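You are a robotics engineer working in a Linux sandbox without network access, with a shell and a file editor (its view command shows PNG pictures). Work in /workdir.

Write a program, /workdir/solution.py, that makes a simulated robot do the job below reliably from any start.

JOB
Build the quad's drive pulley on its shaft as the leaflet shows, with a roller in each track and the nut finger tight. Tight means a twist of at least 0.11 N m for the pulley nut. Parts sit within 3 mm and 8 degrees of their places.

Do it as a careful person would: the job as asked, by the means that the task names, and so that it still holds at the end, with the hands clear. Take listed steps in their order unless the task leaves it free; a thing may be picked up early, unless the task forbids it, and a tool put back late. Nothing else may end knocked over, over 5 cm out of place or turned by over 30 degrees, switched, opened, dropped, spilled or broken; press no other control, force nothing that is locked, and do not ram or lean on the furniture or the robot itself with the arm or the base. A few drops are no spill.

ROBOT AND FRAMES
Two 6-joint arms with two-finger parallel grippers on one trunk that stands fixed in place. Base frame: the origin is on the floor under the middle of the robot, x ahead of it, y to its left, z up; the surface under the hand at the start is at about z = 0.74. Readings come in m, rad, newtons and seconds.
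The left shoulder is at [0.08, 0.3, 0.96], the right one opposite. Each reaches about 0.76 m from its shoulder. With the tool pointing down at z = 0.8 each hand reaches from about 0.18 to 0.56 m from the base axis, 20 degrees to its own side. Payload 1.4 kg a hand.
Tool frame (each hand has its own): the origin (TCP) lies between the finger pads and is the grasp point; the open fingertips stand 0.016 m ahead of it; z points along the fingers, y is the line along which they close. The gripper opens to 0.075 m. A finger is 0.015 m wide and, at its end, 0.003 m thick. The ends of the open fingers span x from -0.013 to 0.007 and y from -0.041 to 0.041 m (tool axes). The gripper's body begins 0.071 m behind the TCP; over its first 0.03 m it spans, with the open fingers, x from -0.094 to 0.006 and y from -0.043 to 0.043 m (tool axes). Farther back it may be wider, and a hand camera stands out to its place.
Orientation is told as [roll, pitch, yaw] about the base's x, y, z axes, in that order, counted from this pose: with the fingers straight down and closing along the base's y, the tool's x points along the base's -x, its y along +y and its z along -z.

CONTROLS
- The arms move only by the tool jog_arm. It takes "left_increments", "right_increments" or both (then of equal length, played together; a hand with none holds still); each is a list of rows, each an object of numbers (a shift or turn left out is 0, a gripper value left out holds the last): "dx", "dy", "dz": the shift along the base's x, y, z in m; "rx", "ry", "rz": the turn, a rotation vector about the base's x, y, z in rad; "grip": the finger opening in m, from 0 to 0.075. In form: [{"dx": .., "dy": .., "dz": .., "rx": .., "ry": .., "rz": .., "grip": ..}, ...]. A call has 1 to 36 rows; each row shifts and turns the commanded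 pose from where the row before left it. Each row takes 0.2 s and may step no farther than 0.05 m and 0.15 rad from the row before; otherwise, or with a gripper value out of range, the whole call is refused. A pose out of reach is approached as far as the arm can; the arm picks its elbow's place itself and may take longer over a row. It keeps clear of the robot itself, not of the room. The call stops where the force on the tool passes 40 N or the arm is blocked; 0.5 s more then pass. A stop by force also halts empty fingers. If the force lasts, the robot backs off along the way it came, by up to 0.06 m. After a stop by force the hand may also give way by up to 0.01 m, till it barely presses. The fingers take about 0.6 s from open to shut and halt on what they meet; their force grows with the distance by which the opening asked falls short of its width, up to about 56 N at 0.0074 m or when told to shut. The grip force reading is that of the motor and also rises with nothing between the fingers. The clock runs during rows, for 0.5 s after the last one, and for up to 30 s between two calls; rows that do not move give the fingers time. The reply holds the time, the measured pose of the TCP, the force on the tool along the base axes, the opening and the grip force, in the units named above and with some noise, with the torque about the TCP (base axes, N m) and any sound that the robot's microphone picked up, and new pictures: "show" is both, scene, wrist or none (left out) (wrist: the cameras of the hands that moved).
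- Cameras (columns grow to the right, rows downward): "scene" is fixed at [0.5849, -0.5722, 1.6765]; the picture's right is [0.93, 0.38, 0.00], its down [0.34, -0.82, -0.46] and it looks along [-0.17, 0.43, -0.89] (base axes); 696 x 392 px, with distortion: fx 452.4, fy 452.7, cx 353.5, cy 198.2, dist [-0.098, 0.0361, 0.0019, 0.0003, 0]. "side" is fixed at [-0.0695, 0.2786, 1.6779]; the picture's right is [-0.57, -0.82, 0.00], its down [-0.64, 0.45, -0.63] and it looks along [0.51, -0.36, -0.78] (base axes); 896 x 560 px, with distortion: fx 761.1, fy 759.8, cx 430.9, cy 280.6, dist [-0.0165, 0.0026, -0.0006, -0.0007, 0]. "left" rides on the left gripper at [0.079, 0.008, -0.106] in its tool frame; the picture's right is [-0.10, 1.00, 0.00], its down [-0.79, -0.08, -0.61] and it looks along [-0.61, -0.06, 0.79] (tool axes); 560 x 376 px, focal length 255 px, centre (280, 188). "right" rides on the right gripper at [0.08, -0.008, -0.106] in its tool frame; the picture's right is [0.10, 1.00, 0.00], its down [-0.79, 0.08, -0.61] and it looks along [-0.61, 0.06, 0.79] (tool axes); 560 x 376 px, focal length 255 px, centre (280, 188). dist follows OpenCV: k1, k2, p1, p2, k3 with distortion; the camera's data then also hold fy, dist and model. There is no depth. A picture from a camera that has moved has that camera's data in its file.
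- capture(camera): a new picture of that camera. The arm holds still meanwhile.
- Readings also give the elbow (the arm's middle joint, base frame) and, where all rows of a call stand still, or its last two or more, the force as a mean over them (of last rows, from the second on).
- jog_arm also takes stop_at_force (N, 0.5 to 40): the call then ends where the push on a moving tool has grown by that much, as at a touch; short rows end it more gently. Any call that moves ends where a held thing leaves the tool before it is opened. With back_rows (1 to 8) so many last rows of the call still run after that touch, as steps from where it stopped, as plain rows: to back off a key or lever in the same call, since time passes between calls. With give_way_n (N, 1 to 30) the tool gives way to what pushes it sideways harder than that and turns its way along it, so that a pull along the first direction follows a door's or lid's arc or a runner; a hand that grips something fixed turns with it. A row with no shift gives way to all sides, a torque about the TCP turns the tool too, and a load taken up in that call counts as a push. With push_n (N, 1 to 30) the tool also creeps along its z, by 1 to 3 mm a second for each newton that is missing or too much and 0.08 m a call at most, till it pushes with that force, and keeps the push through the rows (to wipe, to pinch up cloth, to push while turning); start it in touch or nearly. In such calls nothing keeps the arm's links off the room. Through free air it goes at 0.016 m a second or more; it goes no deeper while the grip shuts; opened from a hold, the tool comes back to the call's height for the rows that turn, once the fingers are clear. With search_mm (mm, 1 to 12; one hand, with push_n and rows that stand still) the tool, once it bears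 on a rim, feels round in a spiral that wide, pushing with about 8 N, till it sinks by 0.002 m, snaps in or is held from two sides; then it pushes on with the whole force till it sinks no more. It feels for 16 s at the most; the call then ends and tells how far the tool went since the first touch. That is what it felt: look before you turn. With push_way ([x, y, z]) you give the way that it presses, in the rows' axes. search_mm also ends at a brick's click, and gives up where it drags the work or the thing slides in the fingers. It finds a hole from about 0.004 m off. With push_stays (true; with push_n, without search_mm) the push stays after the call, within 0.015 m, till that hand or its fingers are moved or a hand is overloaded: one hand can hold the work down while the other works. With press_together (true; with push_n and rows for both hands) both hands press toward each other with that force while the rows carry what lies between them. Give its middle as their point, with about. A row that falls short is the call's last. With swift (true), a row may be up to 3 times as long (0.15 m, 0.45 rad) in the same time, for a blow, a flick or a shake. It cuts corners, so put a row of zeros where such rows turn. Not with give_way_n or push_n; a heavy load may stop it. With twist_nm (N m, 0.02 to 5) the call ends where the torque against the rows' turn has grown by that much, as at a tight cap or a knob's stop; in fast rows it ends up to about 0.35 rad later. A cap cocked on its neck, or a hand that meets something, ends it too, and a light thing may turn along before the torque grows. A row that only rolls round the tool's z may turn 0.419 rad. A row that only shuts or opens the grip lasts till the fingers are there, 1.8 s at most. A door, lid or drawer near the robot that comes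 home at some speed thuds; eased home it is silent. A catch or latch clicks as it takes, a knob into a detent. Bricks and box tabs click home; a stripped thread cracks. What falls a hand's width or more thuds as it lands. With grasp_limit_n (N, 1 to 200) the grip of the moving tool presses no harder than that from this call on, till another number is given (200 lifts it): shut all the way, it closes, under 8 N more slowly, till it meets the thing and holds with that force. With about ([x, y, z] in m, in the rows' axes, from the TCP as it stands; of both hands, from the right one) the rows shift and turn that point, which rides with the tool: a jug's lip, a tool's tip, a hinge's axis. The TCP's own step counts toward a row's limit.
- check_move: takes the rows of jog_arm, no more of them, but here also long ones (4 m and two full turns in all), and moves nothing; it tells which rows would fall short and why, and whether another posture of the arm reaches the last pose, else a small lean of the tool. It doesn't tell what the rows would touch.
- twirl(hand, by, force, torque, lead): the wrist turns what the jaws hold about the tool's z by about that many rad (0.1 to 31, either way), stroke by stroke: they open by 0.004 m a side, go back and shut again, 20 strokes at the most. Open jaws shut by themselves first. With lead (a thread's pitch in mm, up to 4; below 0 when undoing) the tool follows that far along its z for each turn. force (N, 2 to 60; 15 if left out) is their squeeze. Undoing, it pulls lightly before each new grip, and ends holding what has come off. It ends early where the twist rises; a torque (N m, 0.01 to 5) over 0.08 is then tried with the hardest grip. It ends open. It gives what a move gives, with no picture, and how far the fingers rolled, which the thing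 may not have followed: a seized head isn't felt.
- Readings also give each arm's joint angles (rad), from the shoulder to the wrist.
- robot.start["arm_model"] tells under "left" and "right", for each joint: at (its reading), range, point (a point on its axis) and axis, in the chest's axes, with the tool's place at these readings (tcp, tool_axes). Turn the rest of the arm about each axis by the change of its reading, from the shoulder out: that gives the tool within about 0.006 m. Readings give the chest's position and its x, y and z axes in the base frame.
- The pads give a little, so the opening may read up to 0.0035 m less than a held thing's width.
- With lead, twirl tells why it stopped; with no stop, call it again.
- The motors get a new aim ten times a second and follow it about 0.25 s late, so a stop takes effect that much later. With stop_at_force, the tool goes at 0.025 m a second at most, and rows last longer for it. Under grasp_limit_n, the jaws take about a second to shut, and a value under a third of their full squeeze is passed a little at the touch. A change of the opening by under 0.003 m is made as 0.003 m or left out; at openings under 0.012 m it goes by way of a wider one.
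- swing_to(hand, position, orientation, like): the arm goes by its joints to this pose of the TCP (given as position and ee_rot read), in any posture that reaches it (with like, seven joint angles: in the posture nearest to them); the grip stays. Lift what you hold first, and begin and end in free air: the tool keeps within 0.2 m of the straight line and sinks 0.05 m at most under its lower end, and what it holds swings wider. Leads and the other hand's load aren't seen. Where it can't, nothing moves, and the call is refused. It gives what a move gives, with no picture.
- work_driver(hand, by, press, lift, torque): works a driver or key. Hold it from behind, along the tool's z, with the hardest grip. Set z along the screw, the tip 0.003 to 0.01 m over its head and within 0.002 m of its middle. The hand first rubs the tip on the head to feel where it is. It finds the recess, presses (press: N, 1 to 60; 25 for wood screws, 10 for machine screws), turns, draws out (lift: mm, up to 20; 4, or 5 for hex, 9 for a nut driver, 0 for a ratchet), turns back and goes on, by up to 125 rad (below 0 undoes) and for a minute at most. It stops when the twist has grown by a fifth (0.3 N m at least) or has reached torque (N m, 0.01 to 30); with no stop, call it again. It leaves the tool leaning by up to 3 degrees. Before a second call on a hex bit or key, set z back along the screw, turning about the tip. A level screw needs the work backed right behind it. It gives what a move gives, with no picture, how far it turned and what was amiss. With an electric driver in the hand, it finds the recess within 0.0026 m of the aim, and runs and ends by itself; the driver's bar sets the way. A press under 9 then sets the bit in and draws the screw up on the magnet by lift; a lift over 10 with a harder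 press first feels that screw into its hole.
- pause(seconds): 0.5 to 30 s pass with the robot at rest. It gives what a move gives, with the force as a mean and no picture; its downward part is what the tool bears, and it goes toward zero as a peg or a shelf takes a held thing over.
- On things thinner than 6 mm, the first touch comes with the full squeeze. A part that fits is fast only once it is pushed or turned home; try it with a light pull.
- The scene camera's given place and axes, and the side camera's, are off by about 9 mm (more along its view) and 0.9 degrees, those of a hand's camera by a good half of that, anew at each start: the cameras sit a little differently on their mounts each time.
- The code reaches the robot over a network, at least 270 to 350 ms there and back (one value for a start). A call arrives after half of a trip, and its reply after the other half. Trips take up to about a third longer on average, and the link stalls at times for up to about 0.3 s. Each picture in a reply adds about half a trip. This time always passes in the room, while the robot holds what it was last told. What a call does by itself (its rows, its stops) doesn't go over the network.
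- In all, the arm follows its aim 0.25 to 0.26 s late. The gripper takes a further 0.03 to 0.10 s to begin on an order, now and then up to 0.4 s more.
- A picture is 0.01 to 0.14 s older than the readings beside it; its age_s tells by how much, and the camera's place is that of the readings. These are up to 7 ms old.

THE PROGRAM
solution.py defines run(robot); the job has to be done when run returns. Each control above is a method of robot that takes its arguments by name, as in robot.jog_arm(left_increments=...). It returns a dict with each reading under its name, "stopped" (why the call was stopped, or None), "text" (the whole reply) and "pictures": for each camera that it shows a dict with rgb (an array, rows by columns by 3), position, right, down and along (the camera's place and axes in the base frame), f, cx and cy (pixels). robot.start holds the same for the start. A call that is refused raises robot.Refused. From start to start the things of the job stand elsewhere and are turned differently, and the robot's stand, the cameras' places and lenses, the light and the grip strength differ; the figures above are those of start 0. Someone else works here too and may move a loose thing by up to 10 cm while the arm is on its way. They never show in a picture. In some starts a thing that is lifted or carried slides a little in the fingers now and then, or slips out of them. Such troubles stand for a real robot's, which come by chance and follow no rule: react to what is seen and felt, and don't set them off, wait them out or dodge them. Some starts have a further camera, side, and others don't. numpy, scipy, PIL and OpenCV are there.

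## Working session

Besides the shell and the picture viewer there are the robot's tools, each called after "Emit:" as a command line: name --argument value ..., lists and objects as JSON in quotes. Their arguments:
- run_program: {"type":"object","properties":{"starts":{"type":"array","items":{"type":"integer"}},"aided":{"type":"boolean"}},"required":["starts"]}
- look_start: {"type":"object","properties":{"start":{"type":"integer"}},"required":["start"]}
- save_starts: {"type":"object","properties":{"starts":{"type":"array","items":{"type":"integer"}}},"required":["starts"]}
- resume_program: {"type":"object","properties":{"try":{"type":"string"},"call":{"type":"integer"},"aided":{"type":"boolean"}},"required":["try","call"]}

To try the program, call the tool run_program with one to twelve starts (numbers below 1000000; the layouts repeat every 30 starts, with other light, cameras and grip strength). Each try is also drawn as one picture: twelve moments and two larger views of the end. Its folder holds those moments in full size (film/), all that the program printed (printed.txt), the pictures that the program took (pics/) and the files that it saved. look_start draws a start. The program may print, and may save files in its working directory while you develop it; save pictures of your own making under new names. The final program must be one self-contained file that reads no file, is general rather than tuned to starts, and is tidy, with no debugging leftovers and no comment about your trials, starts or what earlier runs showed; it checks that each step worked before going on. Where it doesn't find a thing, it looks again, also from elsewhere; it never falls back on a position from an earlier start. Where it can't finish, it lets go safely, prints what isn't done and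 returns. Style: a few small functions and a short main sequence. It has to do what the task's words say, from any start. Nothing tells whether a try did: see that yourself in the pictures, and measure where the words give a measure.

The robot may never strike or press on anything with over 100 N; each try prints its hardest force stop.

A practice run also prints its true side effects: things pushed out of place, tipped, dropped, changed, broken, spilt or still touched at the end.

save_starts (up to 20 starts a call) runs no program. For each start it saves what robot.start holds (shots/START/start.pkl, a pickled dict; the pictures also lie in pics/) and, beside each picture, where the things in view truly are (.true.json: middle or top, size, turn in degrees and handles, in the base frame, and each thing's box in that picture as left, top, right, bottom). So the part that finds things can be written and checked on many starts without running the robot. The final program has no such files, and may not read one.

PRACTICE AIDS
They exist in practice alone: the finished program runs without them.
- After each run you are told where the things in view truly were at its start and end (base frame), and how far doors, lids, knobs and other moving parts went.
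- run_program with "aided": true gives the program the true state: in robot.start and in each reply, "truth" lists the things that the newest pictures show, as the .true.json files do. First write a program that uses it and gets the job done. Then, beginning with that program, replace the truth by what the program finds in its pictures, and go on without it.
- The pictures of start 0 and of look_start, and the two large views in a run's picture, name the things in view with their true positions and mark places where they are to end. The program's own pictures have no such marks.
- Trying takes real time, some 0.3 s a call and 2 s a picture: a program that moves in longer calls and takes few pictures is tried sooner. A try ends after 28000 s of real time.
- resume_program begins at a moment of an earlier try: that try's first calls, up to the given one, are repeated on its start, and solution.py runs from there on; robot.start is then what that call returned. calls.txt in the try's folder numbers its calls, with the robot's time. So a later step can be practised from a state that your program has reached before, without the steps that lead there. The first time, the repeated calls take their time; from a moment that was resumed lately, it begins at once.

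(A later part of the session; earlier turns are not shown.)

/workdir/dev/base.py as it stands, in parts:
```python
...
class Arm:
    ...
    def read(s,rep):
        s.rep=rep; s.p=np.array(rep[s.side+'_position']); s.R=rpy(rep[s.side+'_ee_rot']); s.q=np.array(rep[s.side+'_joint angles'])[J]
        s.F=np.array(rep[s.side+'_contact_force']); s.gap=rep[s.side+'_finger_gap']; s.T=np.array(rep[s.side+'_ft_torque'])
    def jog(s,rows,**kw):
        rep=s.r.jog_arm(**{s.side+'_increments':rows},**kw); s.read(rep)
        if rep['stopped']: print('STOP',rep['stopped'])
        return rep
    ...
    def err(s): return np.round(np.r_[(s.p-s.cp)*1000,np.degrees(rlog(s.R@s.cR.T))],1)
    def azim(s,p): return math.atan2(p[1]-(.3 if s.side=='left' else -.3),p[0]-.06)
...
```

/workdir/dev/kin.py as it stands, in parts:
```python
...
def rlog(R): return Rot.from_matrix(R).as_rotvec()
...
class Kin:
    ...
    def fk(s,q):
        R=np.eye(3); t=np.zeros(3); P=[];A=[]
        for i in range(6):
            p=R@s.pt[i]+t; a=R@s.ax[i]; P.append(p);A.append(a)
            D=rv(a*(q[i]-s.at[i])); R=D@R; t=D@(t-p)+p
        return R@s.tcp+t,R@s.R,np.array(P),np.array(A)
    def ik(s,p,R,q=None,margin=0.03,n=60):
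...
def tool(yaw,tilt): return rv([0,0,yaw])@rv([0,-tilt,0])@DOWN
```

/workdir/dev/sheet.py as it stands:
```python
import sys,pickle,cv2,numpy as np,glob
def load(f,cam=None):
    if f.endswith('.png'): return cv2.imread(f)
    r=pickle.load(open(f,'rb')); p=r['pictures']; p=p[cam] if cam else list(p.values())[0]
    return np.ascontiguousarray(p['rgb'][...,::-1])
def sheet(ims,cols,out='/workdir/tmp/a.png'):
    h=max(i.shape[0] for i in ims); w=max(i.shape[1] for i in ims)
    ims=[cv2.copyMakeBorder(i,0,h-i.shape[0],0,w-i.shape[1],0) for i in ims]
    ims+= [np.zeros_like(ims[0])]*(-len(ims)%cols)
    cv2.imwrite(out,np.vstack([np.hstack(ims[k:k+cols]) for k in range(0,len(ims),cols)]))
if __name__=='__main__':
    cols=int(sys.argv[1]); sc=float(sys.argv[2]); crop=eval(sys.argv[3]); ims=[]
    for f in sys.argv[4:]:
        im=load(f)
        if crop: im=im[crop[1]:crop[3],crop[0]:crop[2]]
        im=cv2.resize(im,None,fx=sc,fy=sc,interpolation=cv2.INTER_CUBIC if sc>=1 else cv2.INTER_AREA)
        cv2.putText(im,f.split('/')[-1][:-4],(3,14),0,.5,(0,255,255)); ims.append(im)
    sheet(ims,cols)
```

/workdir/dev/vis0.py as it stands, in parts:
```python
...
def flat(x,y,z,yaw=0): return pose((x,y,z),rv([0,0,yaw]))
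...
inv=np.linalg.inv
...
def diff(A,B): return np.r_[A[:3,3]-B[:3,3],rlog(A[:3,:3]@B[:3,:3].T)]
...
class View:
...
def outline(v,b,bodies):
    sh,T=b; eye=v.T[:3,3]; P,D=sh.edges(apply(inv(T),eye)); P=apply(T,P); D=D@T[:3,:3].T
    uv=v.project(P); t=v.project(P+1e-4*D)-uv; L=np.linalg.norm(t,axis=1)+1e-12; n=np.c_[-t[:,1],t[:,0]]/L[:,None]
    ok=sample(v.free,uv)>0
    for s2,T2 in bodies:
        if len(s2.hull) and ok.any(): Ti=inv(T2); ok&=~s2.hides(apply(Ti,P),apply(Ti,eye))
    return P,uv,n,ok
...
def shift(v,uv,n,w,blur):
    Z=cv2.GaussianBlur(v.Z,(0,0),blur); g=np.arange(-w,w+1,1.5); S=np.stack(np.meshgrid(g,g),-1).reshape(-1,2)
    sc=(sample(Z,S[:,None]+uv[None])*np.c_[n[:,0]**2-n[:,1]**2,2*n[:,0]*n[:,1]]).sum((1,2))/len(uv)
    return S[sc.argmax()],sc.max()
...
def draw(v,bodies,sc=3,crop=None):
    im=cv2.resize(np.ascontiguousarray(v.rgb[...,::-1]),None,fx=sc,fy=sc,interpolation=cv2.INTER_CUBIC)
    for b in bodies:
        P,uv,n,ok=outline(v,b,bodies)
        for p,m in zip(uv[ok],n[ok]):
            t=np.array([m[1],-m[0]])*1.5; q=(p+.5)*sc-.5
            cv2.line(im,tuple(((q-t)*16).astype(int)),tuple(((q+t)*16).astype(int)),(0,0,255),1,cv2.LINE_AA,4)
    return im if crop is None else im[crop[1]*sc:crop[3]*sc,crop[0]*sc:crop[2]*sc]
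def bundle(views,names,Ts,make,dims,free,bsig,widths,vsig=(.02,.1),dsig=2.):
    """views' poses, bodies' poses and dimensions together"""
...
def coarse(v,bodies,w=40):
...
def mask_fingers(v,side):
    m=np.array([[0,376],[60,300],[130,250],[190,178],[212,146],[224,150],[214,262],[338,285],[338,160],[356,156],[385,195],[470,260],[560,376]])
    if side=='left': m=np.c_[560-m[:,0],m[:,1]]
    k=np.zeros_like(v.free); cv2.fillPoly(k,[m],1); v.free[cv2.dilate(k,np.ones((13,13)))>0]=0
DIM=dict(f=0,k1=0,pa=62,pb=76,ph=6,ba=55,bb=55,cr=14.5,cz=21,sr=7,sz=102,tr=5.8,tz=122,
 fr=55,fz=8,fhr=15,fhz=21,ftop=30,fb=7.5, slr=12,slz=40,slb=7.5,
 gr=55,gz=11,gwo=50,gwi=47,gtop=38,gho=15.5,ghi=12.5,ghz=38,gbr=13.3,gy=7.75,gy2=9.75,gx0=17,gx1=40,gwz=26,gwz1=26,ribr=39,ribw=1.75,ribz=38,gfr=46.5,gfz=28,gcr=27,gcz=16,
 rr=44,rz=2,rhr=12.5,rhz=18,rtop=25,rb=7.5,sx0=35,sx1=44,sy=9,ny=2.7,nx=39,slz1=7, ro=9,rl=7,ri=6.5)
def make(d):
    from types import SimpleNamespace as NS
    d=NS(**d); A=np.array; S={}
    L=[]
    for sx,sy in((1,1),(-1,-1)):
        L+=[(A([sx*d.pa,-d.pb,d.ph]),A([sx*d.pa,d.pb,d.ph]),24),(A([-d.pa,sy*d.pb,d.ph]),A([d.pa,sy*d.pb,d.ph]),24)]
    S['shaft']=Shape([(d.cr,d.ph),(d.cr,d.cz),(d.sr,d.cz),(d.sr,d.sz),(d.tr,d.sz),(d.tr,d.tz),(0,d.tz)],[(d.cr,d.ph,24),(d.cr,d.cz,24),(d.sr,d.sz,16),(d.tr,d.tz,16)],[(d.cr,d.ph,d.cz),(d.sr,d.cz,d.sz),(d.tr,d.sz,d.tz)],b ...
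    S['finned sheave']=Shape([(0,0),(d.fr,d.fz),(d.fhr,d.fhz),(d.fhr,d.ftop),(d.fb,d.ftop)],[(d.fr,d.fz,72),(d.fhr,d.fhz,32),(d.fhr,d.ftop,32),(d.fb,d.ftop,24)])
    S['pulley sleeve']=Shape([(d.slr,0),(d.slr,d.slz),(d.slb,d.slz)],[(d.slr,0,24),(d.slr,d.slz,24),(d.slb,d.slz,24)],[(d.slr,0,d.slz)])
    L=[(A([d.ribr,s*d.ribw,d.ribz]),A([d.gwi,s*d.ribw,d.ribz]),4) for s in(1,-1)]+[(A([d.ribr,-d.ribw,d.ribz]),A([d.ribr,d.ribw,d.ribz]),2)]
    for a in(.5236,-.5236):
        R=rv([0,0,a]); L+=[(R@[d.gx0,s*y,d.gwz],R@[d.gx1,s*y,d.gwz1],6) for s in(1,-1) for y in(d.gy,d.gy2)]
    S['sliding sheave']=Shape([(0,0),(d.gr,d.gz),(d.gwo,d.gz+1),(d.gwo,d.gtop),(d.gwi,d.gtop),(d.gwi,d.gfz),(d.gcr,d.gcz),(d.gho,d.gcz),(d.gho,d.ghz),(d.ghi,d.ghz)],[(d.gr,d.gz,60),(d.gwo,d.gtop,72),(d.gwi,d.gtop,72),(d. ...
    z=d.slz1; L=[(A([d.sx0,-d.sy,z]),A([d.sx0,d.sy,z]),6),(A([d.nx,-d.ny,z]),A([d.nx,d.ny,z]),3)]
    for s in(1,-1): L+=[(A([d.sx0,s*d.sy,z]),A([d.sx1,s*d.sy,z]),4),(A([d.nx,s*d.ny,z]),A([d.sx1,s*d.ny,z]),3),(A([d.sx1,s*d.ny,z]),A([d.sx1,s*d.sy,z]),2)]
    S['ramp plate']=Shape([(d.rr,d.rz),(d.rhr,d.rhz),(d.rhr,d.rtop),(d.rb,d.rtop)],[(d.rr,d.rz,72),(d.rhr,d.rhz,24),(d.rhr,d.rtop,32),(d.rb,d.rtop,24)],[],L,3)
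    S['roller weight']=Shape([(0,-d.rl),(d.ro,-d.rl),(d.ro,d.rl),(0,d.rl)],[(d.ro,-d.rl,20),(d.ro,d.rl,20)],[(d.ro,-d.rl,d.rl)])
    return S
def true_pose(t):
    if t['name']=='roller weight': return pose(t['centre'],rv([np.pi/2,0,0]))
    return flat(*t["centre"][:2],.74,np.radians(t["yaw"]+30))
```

```bash
cd /workdir/dev; cat > dim1.py <<'E'
from vis0 import *
import sys,json,sheet
def go(name,files,frees,crop,show,upd={},sc=3):
    dims=dict(DIM); dims.update(upd); views=[]; T=flat(0,0,0)
    for f in files:
        r=pickle.load(open(f,'rb')); side=list(r['pictures'])[0]; v=View(r['pictures'][side]); mask_fingers(v,side)
        t=[t for t in r['truth'] if t['name']==name][0]; v.T=inv(true_pose(t))@v.T; v.T0=v.T.copy()
        coarse(v,[(make(dims)[name],T)]); views.append(v)
    bs=[[1e-6]*6]; Ts=[T]
    print(bundle(views,[name],Ts,make,dims,[],bs,[8,8,6,6,4,4],vsig=(.01,.04)))
    for free in frees: print(bundle(views,[name],Ts,make,dims,free,bs,[4,4,3,3,3,2,2,2,2],vsig=(.01,.04),dsig=3))
    print({k:round(float(v),2) for k,v in dims.items() if v!=DIM[k]})
    return [draw(views[i],[(make(dims)[name],Ts[0])],sc,crop) for i in show]
if __name__=='__main__':
    G=lambda p:sorted(glob.glob('../runs/'+p))
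    a=go('sliding sheave',G('006*/*slid.pkl')+G('005*/*slid.pkl'),['gz gwo gwi gho ghz gbr gfr gfz gwz gwz1 gy gy2 ribr ribw ribz'.split()],(160,10,400,240),[1,6])
    b=go('ramp plate',G('007*/*ramp.pkl'),['rz rhr rhz rb sx0 sx1 sy ny nx slz1'.split()],(170,10,410,190),[7,10])
    go('finned sheave',G('005*/*fin.pkl'),['fz fhr fhz fb'.split()],None,[])
    sheet.sheet(a+b,2)
E
python3 dim1.py
```

```text
0.7569771558046341
0.41665178537368774
{'gz': 13.73, 'gwo': 49.48, 'gwi': 46.76, 'gho': 15.19, 'ghz': 36.36, 'gbr': 12.86, 'gy': 7.48, 'gy2': 9.88, 'gwz': 24.76, 'gwz1': 24.9, 'ribr': 38.93, 'ribw': 1.82, 'ribz': 39.18, 'gfr': 46.1, 'gfz': 27.1}
0.5606309194117785
0.2867148518562317
{'rz': 2.77, 'rhr': 12.85, 'rhz': 16.85, 'rb': 7.22, 'sx0': 35.26, 'sx1': 43.48, 'sy': 9.59, 'ny': 2.52, 'nx': 38.32, 'slz1': 8.35}
0.31527581810951233
0.21327164769172668
{'fz': 8.79, 'fhr': 14.57, 'fhz': 20.79, 'fb': 7.34}
```

View /workdir/tmp/a.png

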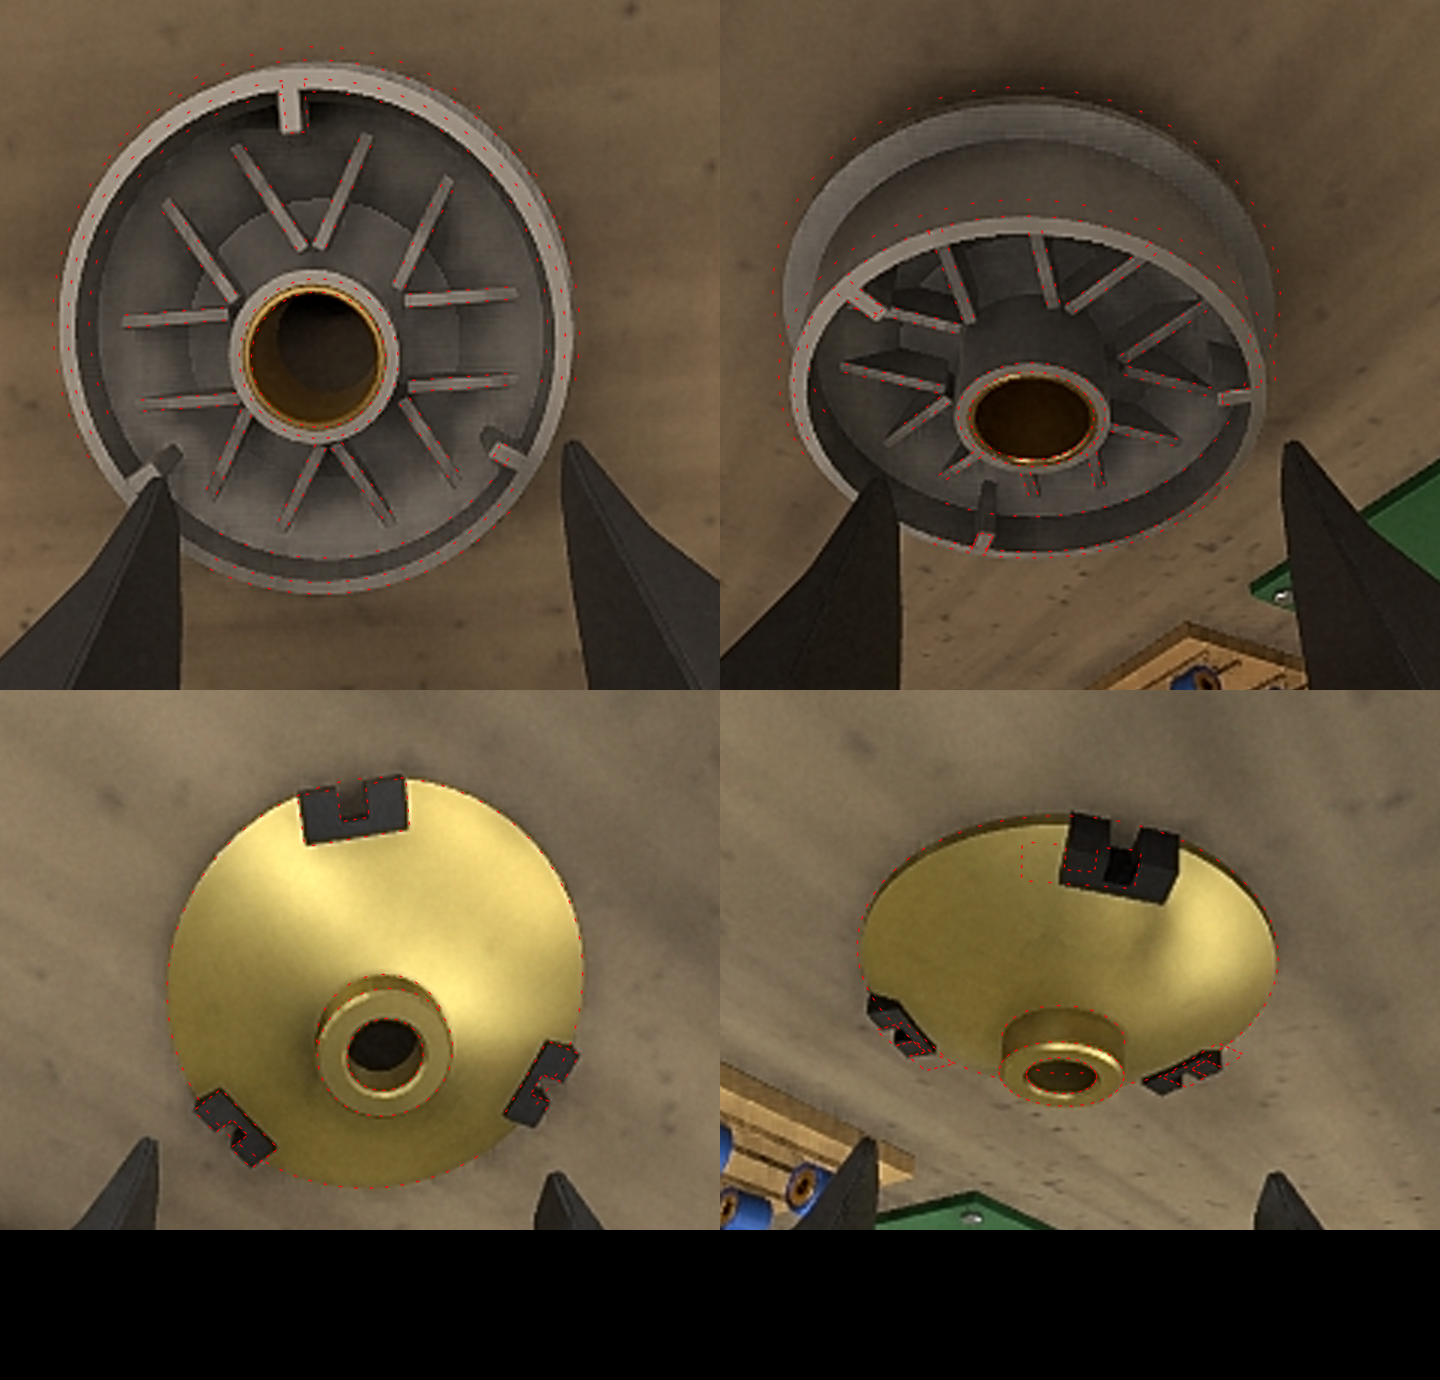

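```bash
cd /workdir/dev; python3 - <<'E'
s=open('vis0.py').read()
s=s.replace("gz=11,gwo=50,gwi=47,gtop=38,gho=15.5,ghi=12.5,ghz=38,gbr=13.3,gy=7.75,gy2=9.75,gx0=17,gx1=40,gwz=26,gwz1=26,ribr=39,ribw=1.75,ribz=38,gfr=46.5,gfz=28,gcr=27,gcz=16",
"gz=11,gz2=11,gwo=50,gwi=47,gtop=38,gho=15.3,ghi=12.5,ghz=35,gbr=12.9,gy=7.6,gy2=9.8,gx0=17,gx1=40,gwz=23.5,gwz1=23.5,ribr=39,ribw=1.8,ribz=38,gfr=46.5,gfz=26,gcr=27,gcz=13")
s=s.replace("(d.gfr,d.gfz,48)]","(d.gfr,d.gfz,48),(d.gcr,d.gcz,32),(d.gwo,d.gz2,48)]")
s=s.replace("rz=2,rhr=12.5,rhz=18,rtop=25,rb=7.5,sx0=35,sx1=44,sy=9,ny=2.7,nx=39,slz1=7","rz=2.7,rhr=12.9,rhz=17,rtop=25,rb=7.3,sx0=35.2,sx1=43.5,sy=9.6,ny=2.5,nx=38.3,slz1=8.3")
s=s.replace("fz=8,fhr=15,fhz=21,ftop=30,fb=7.5","fz=8.8,fhr=14.6,fhz=20.8,ftop=30,fb=7.3")
s=s.replace("(0,0,255),1,cv2.LINE_AA","(0,0,255),2 if sc>2 else 1,cv2.LINE_AA")
open('vis0.py','w').write(s)
s=open('dim1.py').read()
s=s.replace("views.append(v)\n","""views.append(v)
        best=[]
        for a in np.radians(np.arange(-10,10.1,2)):
            b=(make(dims)[name],flat(0,0,0,a)); P,uv,n,ok=outline(v,b,[b]); best.append((shift(v,uv[ok],n[ok],3,1.)[1],a))
        v.T=flat(0,0,0,-max(best)[1])@v.T; v.T0=v.T.copy()
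""").replace("[8,8,6,6,4,4]","[6,6,4,4,4]").replace("'gz gwo","'gz gz2 gcr gcz gwo")
open('dim1.py','w').write(s)
E
python3 dim1.py
```

```text
0.7318351939320564
0.44876327738165855
{'gz': 13.65, 'gwo': 49.16, 'gwi': 46.42, 'gho': 14.46, 'ghz': 35.91, 'gbr': 12.57, 'gy': 7.46, 'gy2': 9.9, 'gwz': 24.18, 'gwz1': 23.76, 'ribr': 38.68, 'ribw': 1.79, 'ribz': 38.88, 'gfr': 46.13, 'gfz': 26.5, 'gcr': 27.63, 'gcz': 11.97}
0.36808210611343384
0.22743995487689972
{'rz': 3.16, 'rhr': 12.91, 'rhz': 16.9, 'rb': 7.25, 'sx0': 35.34, 'sx1': 43.49, 'sy': 9.55, 'ny': 2.51, 'nx': 38.28, 'slz1': 8.69}
0.2269313782453537
0.1827126070857048
{'fz': 8.85, 'fhr': 14.56, 'fhz': 20.68, 'fb': 7.31}
```

View /workdir/tmp/a.png

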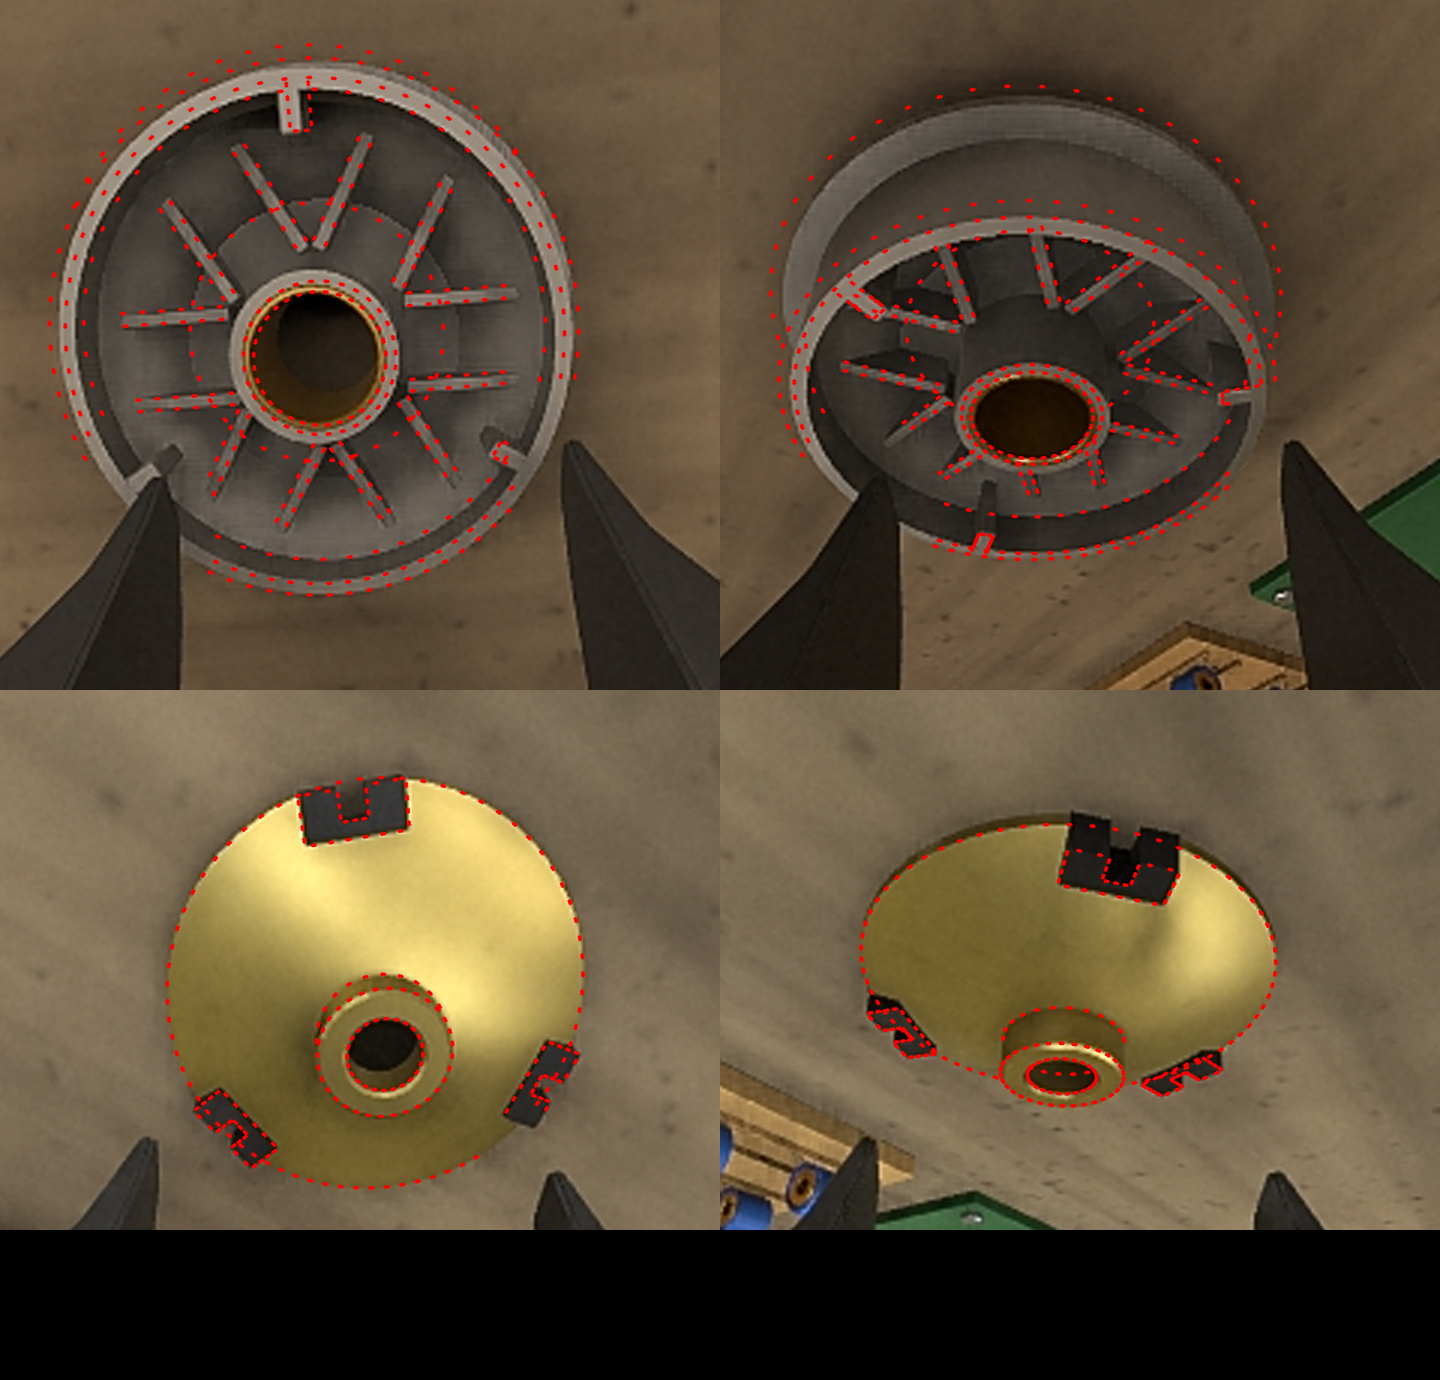

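```bash
cd /workdir/dev; cat > ex4.py <<'E'
def run(robot):
    np.set_printoptions(suppress=True,precision=1,linewidth=200)
    a=Arm(robot,'right'); rng=np.random.default_rng(1); log=[]
    p0=np.array([.48,-.02,.90]); R0=tool(a.azim(p0),.52)
    a.go([.3,-.3,.96],tool(0,.3)); a.go(p0+[0,0,.02],R0); a.go(p0)
    def rec(tag,tp): log.append((tag,tp.copy(),a.cp.copy(),a.cR.copy(),a.p.copy(),a.R.copy(),a.q.copy(),a.F.copy(),a.T.copy()))
    def row(d,w=np.zeros(3)): return dict(zip(['dx','dy','dz','rx','ry','rz'],map(float,np.r_[d,w])))
    for k in range(14):
        tp=p0+rng.normal(0,.002,3); e=[]
        for i in range(5):
            a.go(a.cp+(tp-a.p)); e.append(np.linalg.norm(a.p-tp)*1000); rec('plain',tp)
        print('plain',np.array(e))
    for amp in (.004,.008):
      for k in range(8):
        tp=p0+rng.normal(0,.002,3); e=[]
        for i in range(3):
            q=a.k.ik(a.p,a.R,a.q,0)[0]; pa,Ra,_,_=a.k.fk(q); pb,Rb,_,_=a.k.fk(q+amp*np.array([1,1,1,-1.5,-1.5,1.5]))
            d=np.r_[pb-pa,rlog(Rb@Ra.T)]; s=np.array([0,1,-.8,.6,-.45,.3,-.15,0]); rows=[row(tp-a.p)]+[row(d[:3]*x,d[3:]*x) for x in np.diff(s)]
            a.cp=a.cp+tp-a.p; a.jog(rows); e.append(np.linalg.norm(a.p-tp)*1000); rec('dith',tp)
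        print('dither',amp,np.array(e),a.err())
    for k in range(3):
        a.jog([row([0,0,0])]*5); print('still',a.err()); rec('still',tp)
    for k in range(24):
        d=np.array([0,0,.006*(1 if k%2 else -1)]); p=a.p.copy(); n=1 if k<8 else 4 if k<16 else 12; a.cp=a.cp+d; a.jog([row(d/n)]*n); rec('updown',tp); print(n,(a.p-p)*1000,a.err(),a.F)
    pickle.dump(log,open('log.pkl','wb'))
E
cat kin.py base.py ex4.py > ../solution.py
```

```text
(no output)
```

Emit:
run_program --starts '[25]'

```text
start 25: the program ran to its end; ended at 255 s after 148 calls; force stops 0; side effects: none; picture: runs/008_start25/film.png
truly, at the start (base frame, m): finned sheave middle [0.45, 0.298, 0.755], turned -33.0 degrees; pulley sleeve middle [0.455, 0.114, 0.76], turned 172.0 degrees; sliding sheave middle [0.611, 0.153, 0.759], turned -85.0 degrees; roller weight middle [0.455, -0.131, 0.757], turned 0.0 degrees; roller weight middle [0.455, -0.175, 0.757], turned 0.0 degrees; roller weight middle [0.455, -0.219, 0.757], turned 0.0 degrees; roller weight middle [0.499, -0.131, 0.757], turned 0.0 degrees; roller weight middle [0.499, -0.175, 0.757], turned 0.0 degrees; roller weight middle [0.499, -0.219, 0.757], turned 0.0 degrees; ramp plate middle [0.334, -0.162, 0.752], turned -48.0 degrees; pulley washer middle [0.468, -0.297, 0.758], turned -90.0 degrees; pulley nut middle [0.468, -0.353, 0.761], turned -90.0 degrees
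truly, at the end (base frame, m): finned sheave middle [0.45, 0.298, 0.755], turned -33.0 degrees; pulley sleeve middle [0.455, 0.114, 0.76], turned 172.0 degrees; sliding sheave middle [0.611, 0.153, 0.759], turned -85.0 degrees; roller weight middle [0.455, -0.131, 0.757], turned 0.0 degrees; roller weight middle [0.455, -0.175, 0.757], turned 0.0 degrees; roller weight middle [0.455, -0.219, 0.757], turned 0.0 degrees; roller weight middle [0.499, -0.131, 0.757], turned 0.0 degrees; roller weight middle [0.499, -0.175, 0.757], turned 0.0 degrees; roller weight middle [0.499, -0.219, 0.757], turned 0.0 degrees; ramp plate middle [0.334, -0.162, 0.752], turned -48.0 degrees; pulley washer middle [0.468, -0.297, 0.758], turned -90.0 degrees; pulley nut middle [0.468, -0.353, 0.761], turned -90.0 degrees; pulley leaflet middle [0.801, 0.239, 0.873], turned -88.0 degrees
6 -0.1  0.2  0.2]
dither 0.004 [3.1 0.6 1. ] [-0.4 -0.1 -3.4 -0.2  0.3  0.2]
dither 0.004 [1.7 0.9 1.1] [-0.2  0.5 -2.3 -0.1  0.1  0.2]
dither 0.004 [2.8 0.3 1.4] [-0.8  0.9 -3.6 -0.1  0.5  0.1]
dither 0.004 [1.7 0.3 1.2] [-0.   0.7 -2.4 -0.   0.2 -0. ]
dither 0.004 [4.1 1.9 1.2] [-1.3  1.2 -4.7 -0.3  0.4  0.1]
dither 0.008 [2.6 1.3 0.6] [-1.2  0.6 -3.8 -0.2  0.4  0.2]
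dither 0.008 [0.9 1.4 3.8] [-0.9 -0.6 -5.8 -0.1  0.6  0. ]
dither 0.008 [1.4 1.  1.3] [-0.9  0.6 -3.9 -0.1  0.4  0.3]
dither 0.008 [2.9 0.8 2.1] [-0.7 -0.8 -3.9 -0.2  0.6  0.3]
dither 0.008 [1.2 2.8 2.2] [-0.5 -0.  -4.4 -0.4  0.6  0.3]
dither 0.008 [2.4 1.4 0.7] [ 0.2 -0.8 -1.  -0.1  0.4  0.1]
dither 0.008 [1.1 1.2 1. ] [-0.8 -0.4 -3.2 -0.2  0.6  0.2]
dither 0.008 [0.9 0.6 0.7] [ 0.3 -1.  -2.6 -0.3  0.6  0.1]
still [ 0.2 -0.9 -2.8 -0.3  0.6  0.2]
still [ 0.2 -0.9 -2.7 -0.3  0.6  0.2]
still [ 0.2 -0.9 -2.7 -0.3  0.6  0.2]
1 [ 1.6 -0.4 -2.4] [ 1.8 -1.3  0.9 -0.1  0.4 -0. ] [1.6 1.  2.9]
1 [-2.2 -0.1  0.5] [-0.4 -1.4 -4.6 -0.4  0.7  0.1] [-1.9 -1.3 -1.6]
1 [ 0.6  2.  -0.4] [ 0.2  0.6  1.  -0.1  0.4  0.2] [6.  2.6 1.7]
1 [-0.7 -1.7  1.4] [-0.5 -1.1 -3.6 -0.3  0.6  0.1] [ 0.2 -0.4 -1.5]
1 [ 1.5  1.1 -1.3] [ 1.   0.   1.1 -0.1  0.3  0.2] [2.7 1.9 0.7]
1 [-1.1 -1.3  0.9] [-0.1 -1.3 -4.  -0.4  0.7  0.1] [-2.3 -1.1 -1.4]
1 [1.8 1.2 0.2] [ 1.7 -0.1  2.2 -0.   0.2  0.1] [1.  0.4 1.3]
1 [-2.4 -1.1 -0.4] [-0.7 -1.2 -4.2 -0.4  0.7  0.2] [-0.6 -0.4 -0.8]
4 [ 1.3  0.9 -1.1] [ 0.6 -0.3  0.7 -0.1  0.4  0.2] [1. 0. 0.]
4 [-0.6 -0.8  1.9] [-0.  -1.1 -3.4 -0.3  0.6  0.1] [-0.6 -1.3 -0.5]
4 [ 0.5  1.1 -2. ] [ 0.5  0.   0.6 -0.1  0.4  0.2] [3.6 1.3 1.3]
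4 [-0.1 -0.9  2.4] [ 0.4 -0.9 -3.  -0.2  0.5  0.1] [-1.7 -0.6 -0.3]
4 [ 0.5  0.3 -2.7] [ 0.9 -0.6  0.3 -0.1  0.4  0.1] [0.4 0.1 0.4]
4 [-0.8 -0.5  1.9] [ 0.1 -1.1 -3.8 -0.4  0.7  0.1] [-0.8 -0.4 -1.1]
4 [-0.1  0.3 -2.5] [-0.  -0.8 -0.3 -0.2  0.5  0.1] [1.1 0.4 0.6]
4 [-0.7  0.2  2.2] [-0.7 -0.6 -4.1 -0.4  0.7  0.2] [-1.  -0.5 -1.7]
12 [ 1.2  0.2 -1.7] [ 0.5 -0.4  0.2 -0.2  0.5  0.2] [1.1 0.9 1.1]
12 [-0.6 -0.6  1.9] [-0.1 -1.  -3.9 -0.4  0.7  0.2] [-0.7 -1.1 -0.9]
12 [ 0.6  0.  -2.3] [ 0.5 -1.  -0.2 -0.2  0.5  0.1] [-0.6 -0.2 -0.2]
12 [0.6 0.4 3.8] [ 1.1 -0.6 -2.4 -0.2  0.5  0.1] [ 0.1 -0.5 -0.2]
12 [-0.7 -0.3 -3. ] [ 0.4 -0.9  0.6 -0.2  0.5  0.2] [ 0.   0.2 -0.7]
12 [-0.2  0.5  2.3] [ 0.2 -0.4 -3.1 -0.2  0.5  0.2] [-0.4 -0.5 -0.6]
12 [ 0.6 -0.3 -2.6] [ 0.8 -0.7  0.3 -0.2  0.5  0.1] [0.8 0.2 0.9]
12 [-0.9  0.   2. ] [-0.1 -0.7 -3.7 -0.3  0.6  0.2] [-0.5 -0.6 -1.1]
```

```bash
cd /workdir/runs/008*; head -42 printed.txt
```

```text
plain [1.9 1.3 0.4 0.4 0.4]
plain [3.  1.4 1.2 1.  0.9]
plain [3.9 1.9 1.5 2.1 2.1]
plain [2.6 2.3 2.6 1.5 1.6]
plain [1.2 1.5 2.  0.8 1.4]
plain [3.1 0.8 0.6 0.6 2.1]
plain [6.  1.2 1.2 1.9 1.3]
plain [1.2 0.9 0.5 0.6 0.3]
plain [5.4 1.7 2.3 1.2 1.2]
plain [5.5 2.2 2.5 1.4 0.6]
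plain [1.7 1.2 0.3 0.3 0.9]
plain [2.1 1.4 1.1 0.7 0.9]
plain [7.9 1.1 1.4 1.7 0.2]
plain [2.1 1.7 0.2 0.3 0.3]
dither 0.004 [1.2 0.7 1.8] [-0.8 -0.1  0.3 -0.   0.  -0. ]
dither 0.004 [0.9 2.1 2.3] [-1.2  0.1 -3.7 -0.2  0.3  0.2]
dither 0.004 [4.3 0.6 2.1] [-1.1  0.2 -1.6 -0.1  0.2  0.2]
dither 0.004 [3.1 0.6 1. ] [-0.4 -0.1 -3.4 -0.2  0.3  0.2]
dither 0.004 [1.7 0.9 1.1] [-0.2  0.5 -2.3 -0.1  0.1  0.2]
dither 0.004 [2.8 0.3 1.4] [-0.8  0.9 -3.6 -0.1  0.5  0.1]
dither 0.004 [1.7 0.3 1.2] [-0.   0.7 -2.4 -0.   0.2 -0. ]
dither 0.004 [4.1 1.9 1.2] [-1.3  1.2 -4.7 -0.3  0.4  0.1]
dither 0.008 [2.6 1.3 0.6] [-1.2  0.6 -3.8 -0.2  0.4  0.2]
dither 0.008 [0.9 1.4 3.8] [-0.9 -0.6 -5.8 -0.1  0.6  0. ]
dither 0.008 [1.4 1.  1.3] [-0.9  0.6 -3.9 -0.1  0.4  0.3]
dither 0.008 [2.9 0.8 2.1] [-0.7 -0.8 -3.9 -0.2  0.6  0.3]
dither 0.008 [1.2 2.8 2.2] [-0.5 -0.  -4.4 -0.4  0.6  0.3]
dither 0.008 [2.4 1.4 0.7] [ 0.2 -0.8 -1.  -0.1  0.4  0.1]
dither 0.008 [1.1 1.2 1. ] [-0.8 -0.4 -3.2 -0.2  0.6  0.2]
dither 0.008 [0.9 0.6 0.7] [ 0.3 -1.  -2.6 -0.3  0.6  0.1]
still [ 0.2 -0.9 -2.8 -0.3  0.6  0.2]
still [ 0.2 -0.9 -2.7 -0.3  0.6  0.2]
still [ 0.2 -0.9 -2.7 -0.3  0.6  0.2]
1 [ 1.6 -0.4 -2.4] [ 1.8 -1.3  0.9 -0.1  0.4 -0. ] [1.6 1.  2.9]
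1 [-2.2 -0.1  0.5] [-0.4 -1.4 -4.6 -0.4  0.7  0.1] [-1.9 -1.3 -1.6]
1 [ 0.6  2.  -0.4] [ 0.2  0.6  1.  -0.1  0.4  0.2] [6.  2.6 1.7]
1 [-0.7 -1.7  1.4] [-0.5 -1.1 -3.6 -0.3  0.6  0.1] [ 0.2 -0.4 -1.5]
1 [ 1.5  1.1 -1.3] [ 1.   0.   1.1 -0.1  0.3  0.2] [2.7 1.9 0.7]
1 [-1.1 -1.3  0.9] [-0.1 -1.3 -4.  -0.4  0.7  0.1] [-2.3 -1.1 -1.4]
1 [1.8 1.2 0.2] [ 1.7 -0.1  2.2 -0.   0.2  0.1] [1.  0.4 1.3]
1 [-2.4 -1.1 -0.4] [-0.7 -1.2 -4.2 -0.4  0.7  0.2] [-0.6 -0.4 -0.8]
4 [ 1.3  0.9 -1.1] [ 0.6 -0.3  0.7 -0.1  0.4  0.2] [1. 0. 0.]
```

```bash
cd /workdir/dev; cat > an1.py <<'E'
from kin import *
import pickle,glob
np.set_printoptions(suppress=True,precision=1,linewidth=200)
log=pickle.load(open(glob.glob('../runs/008*/log.pkl')[0],'rb')); k=Kin(pickle.load(open('../shots/25/start.pkl','rb')),'right')
def ik(p,R,q):
    for _ in range(8):
        p0,R0,P,A=k.fk(q); q=q+np.linalg.solve(np.vstack([np.cross(A,p0-P).T,A.T]),np.r_[p-p0,rlog(R@R0.T)])
    return q
QC=np.array([ik(l[2],l[3],l[6]) for l in log])*1000; Q=np.array([ik(l[4],l[5],l[6]) for l in log])*1000
print(Q[0])
for i in list(range(1,26))+list(range(len(log)-8,len(log))): print(log[i][0][:2],'dcmd',QC[i]-QC[i-1],'dq',Q[i]-Q[i-1],'err',Q[i]-QC[i])
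E=Q-QC; print('mean',E.mean(0),'std',E.std(0),'min',E.min(0),'max',E.max(0))
E
python3 an1.py
```

```text
[ 588.4  636.4 1342.9  647.2 1572.3    1. ]
pl dcmd [ 2.6  0.8 -6.8  6.   1.3  2.3] dq [ 4.  -0.5 -0.  -0.4  1.5  0.9] err [-2.3 -0.4 -5.8 10.2 -0.1 -3.7]
pl dcmd [-1.4  0.4 -5.   4.5 -0.7 -1.2] dq [-1.3  0.4 -3.7  1.2 -0.6 -1.1] err [-2.2 -0.4 -4.5  6.9 -0.1 -3.6]
pl dcmd [-0.1 -1.8  2.3 -0.5 -0.  -0.1] dq [0. 0. 0. 0. 0. 0.] err [-2.1  1.4 -6.8  7.4 -0.  -3.6]
pl dcmd [-0.1 -1.8  2.3 -0.5 -0.  -0.1] dq [-0.5 -0.2 -0.1  0.3 -0.2 -0.4] err [-2.5  3.  -9.2  8.1 -0.2 -3.9]
pl dcmd [  4.7 -12.7  19.4  -6.7   2.3   4.1] dq [ 4.  -2.6 12.2 -0.6  1.   1.7] err [ -3.2  13.1 -16.3  14.2  -1.6  -6.3]
pl dcmd [ 0.5 -2.  -8.8 10.8  0.3  0.4] dq [ 0.8 -3.  -1.   1.9  0.4  0.7] err [-3.  12.1 -8.6  5.4 -1.5 -6. ]
pl dcmd [-0.3 -0.8 -4.2  5.1 -0.1 -0.2] dq [-0.4  0.5 -3.   5.5 -0.2 -0.3] err [-3.  13.5 -7.4  5.8 -1.5 -6.1]
pl dcmd [ 0.1  1.4 -6.6  5.2  0.   0.1] dq [ 0.4 -1.8 -4.7  6.5  0.2  0.4] err [-2.7 10.4 -5.5  7.1 -1.4 -5.8]
pl dcmd [-0.3  3.1 -1.7 -1.3 -0.2 -0.3] dq [ 0.   0.1  0.3 -0.4  0.  -0. ] err [-2.3  7.4 -3.5  8.1 -1.2 -5.5]
pl dcmd [-3.4  6.9 -7.7  0.8 -1.7 -2.9] dq [-2.8 -0.5 -7.9 -0.6 -2.4 -0.7] err [-1.8 -0.1 -3.7  6.7 -1.9 -3.3]
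pl dcmd [ -1.1  -0.6  16.2 -15.6  -0.5  -0.9] dq [  2.2  -2.1  15.4 -18.4   3.1   0.2] err [ 1.5 -1.5 -4.4  3.9  1.7 -2.2]
pl dcmd [-2.4 -3.1  9.7 -6.6 -1.2 -2.1] dq [-3.6  1.1  6.7 -2.8 -0.8  0.3] err [ 0.2  2.6 -7.4  7.8  2.1  0.2]
pl dcmd [ 1.3  0.3 -5.8  5.5  0.6  1.1] dq [ 1.5  2.  -1.   1.1 -0.3 -0.4] err [ 0.4  4.3 -2.6  3.3  1.2 -1.4]
pl dcmd [-0.4  0.2 -8.4  8.3 -0.2 -0.4] dq [-2.2 -2.4  2.3  0.1 -0.1 -0.2] err [-1.4  1.7  8.1 -4.8  1.3 -1.2]
pl dcmd [ -2.    5.6 -17.1  11.5  -1.   -1.7] dq [  1.1   0.8 -16.9  12.1   0.5   0.9] err [ 1.7 -3.   8.2 -4.2  2.8  1.5]
pl dcmd [-3.1  1.   7.3 -8.2 -1.5 -2.7] dq [-1.4  0.3  0.2 -1.5 -0.7 -1.3] err [ 3.3 -3.7  1.2  2.5  3.6  2.9]
pl dcmd [-1.6 -0.2  8.7 -8.6 -0.8 -1.4] dq [-3.5  0.3  0.8 -5.1 -2.8 -3.1] err [ 1.4 -3.2 -6.7  6.   1.7  1.2]
pl dcmd [  1.6  -4.   15.  -11.    0.8   1.4] dq [ 2.2 -0.2 13.5 -9.3  2.1  0.2] err [ 2.   0.6 -8.2  7.6  3.   0. ]
pl dcmd [-0.1 -0.3 -5.5  5.8 -0.1 -0.1] dq [-1.7 -0.5  0.7 -0.3 -1.8  0.3] err [ 0.5  0.4 -2.   1.6  1.2  0.4]
pl dcmd [ 2.8 -6.3 12.5 -6.2  1.4  2.4] dq [3.8 1.3 2.2 0.5 2.9 1.6] err [  1.4   8.  -12.2   8.2   2.7  -0.5]
pl dcmd [-0.4 -4.   3.1  0.9 -0.2 -0.4] dq [-0.7 -3.4  6.5 -0.2 -1.4 -0.6] err [ 1.2  8.7 -8.9  7.2  1.6 -0.7]
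pl dcmd [-0.1  2.  -8.6  6.6 -0.  -0.1] dq [-2.6 -1.1  1.4 -0.3 -0.3 -0.5] err [-1.3  5.6  1.2  0.3  1.3 -1.2]
pl dcmd [  2.7   3.2 -10.1   6.9   1.3   2.3] dq [ 4.6  1.7 -9.2  7.5  2.3  0.5] err [ 0.5  4.1  2.1  0.8  2.3 -3. ]
pl dcmd [-1.5  1.4 -0.9 -0.6 -0.8 -1.3] dq [-1.4 -1.9  0.4 -2.4 -1.7  0.5] err [ 0.7  0.7  3.3 -1.1  1.3 -1.1]
pl dcmd [ -3.2   9.7 -11.7   2.1  -1.6  -2.7] dq [-2.1  0.9 -7.8  2.  -1.1 -1.8] err [ 1.7 -8.1  7.2 -1.2  1.9 -0.2]
up dcmd [  0.    4.3  17.2 -21.5   0.    0. ] dq [ -1.1   1.3   6.3 -12.6  -0.5  -0.9] err [ -2.1   8.7 -17.9  18.2  -4.   -3.6]
up dcmd [ -0.   -4.3 -17.2  21.5   0.   -0. ] dq [-0.4 -0.2 -8.8 14.1 -0.2 -0.3] err [-2.5 12.7 -9.5 10.8 -4.2 -3.9]
up dcmd [ -0.    4.3  17.2 -21.5   0.    0. ] dq [ -0.5   0.   10.4 -14.5   0.7   1.3] err [ -3.    8.5 -16.3  17.8  -3.5  -2.6]
up dcmd [  0.   -4.3 -17.2  21.5   0.   -0. ] dq [  0.   -0.5 -14.1  13.6  -0.    0. ] err [ -3.   12.2 -13.1   9.9  -3.5  -2.6]
up dcmd [  0.    4.3  17.2 -21.5   0.    0. ] dq [  0.1  -0.2  12.  -10.8  -0.9  -1.6] err [ -2.9   7.8 -18.4  20.5  -4.4  -4.3]
up dcmd [  0.   -4.3 -17.2  21.5   0.   -0. ] dq [ 1.1 -1.1 -7.4  8.5  0.6  1. ] err [-1.8 10.9 -8.5  7.6 -3.9 -3.3]
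up dcmd [  0.    4.3  17.2 -21.5   0.    0. ] dq [ -1.1   2.3   7.  -10.3   0.5   0.8] err [ -2.8   9.  -18.7  18.7  -3.4  -2.5]
up dcmd [ -0.   -4.3 -17.2  21.5   0.   -0. ] dq [ 0.9 -1.8 -6.1 10.9 -0.5 -1. ] err [-1.9 11.4 -7.6  8.1 -3.9 -3.4]
mean [-0.   4.4 -3.3  4.6 -0.5 -1.2] std [2.1 6.  6.8 6.  2.9 2.4] min [ -5.   -9.3 -20.7  -6.8  -7.1  -6.3] max [ 4.6 13.7  9.9 20.5  5.9  4. ]
```

```bash
cd /workdir/runs/007_start25; python3 - <<'E'
import sys; sys.path.insert(0,'/workdir/dev')
from sheet import *
def g(im): return (255*(im/255.)**.6).astype(np.uint8)
a=g(load('039_finger.pkl','right')[130:290,150:400]); b=g(load('040_finger.pkl','right')[130:290,150:400])
c=g(load('039_finger.pkl','left')[190:350,200:450]); d=g(load('042_finger.pkl','left')[190:350,200:450])
sheet([cv2.resize(x,None,fx=3,fy=3,interpolation=cv2.INTER_CUBIC) for x in (a,b,c,d)],2)
E
```

```text
(no output)
```

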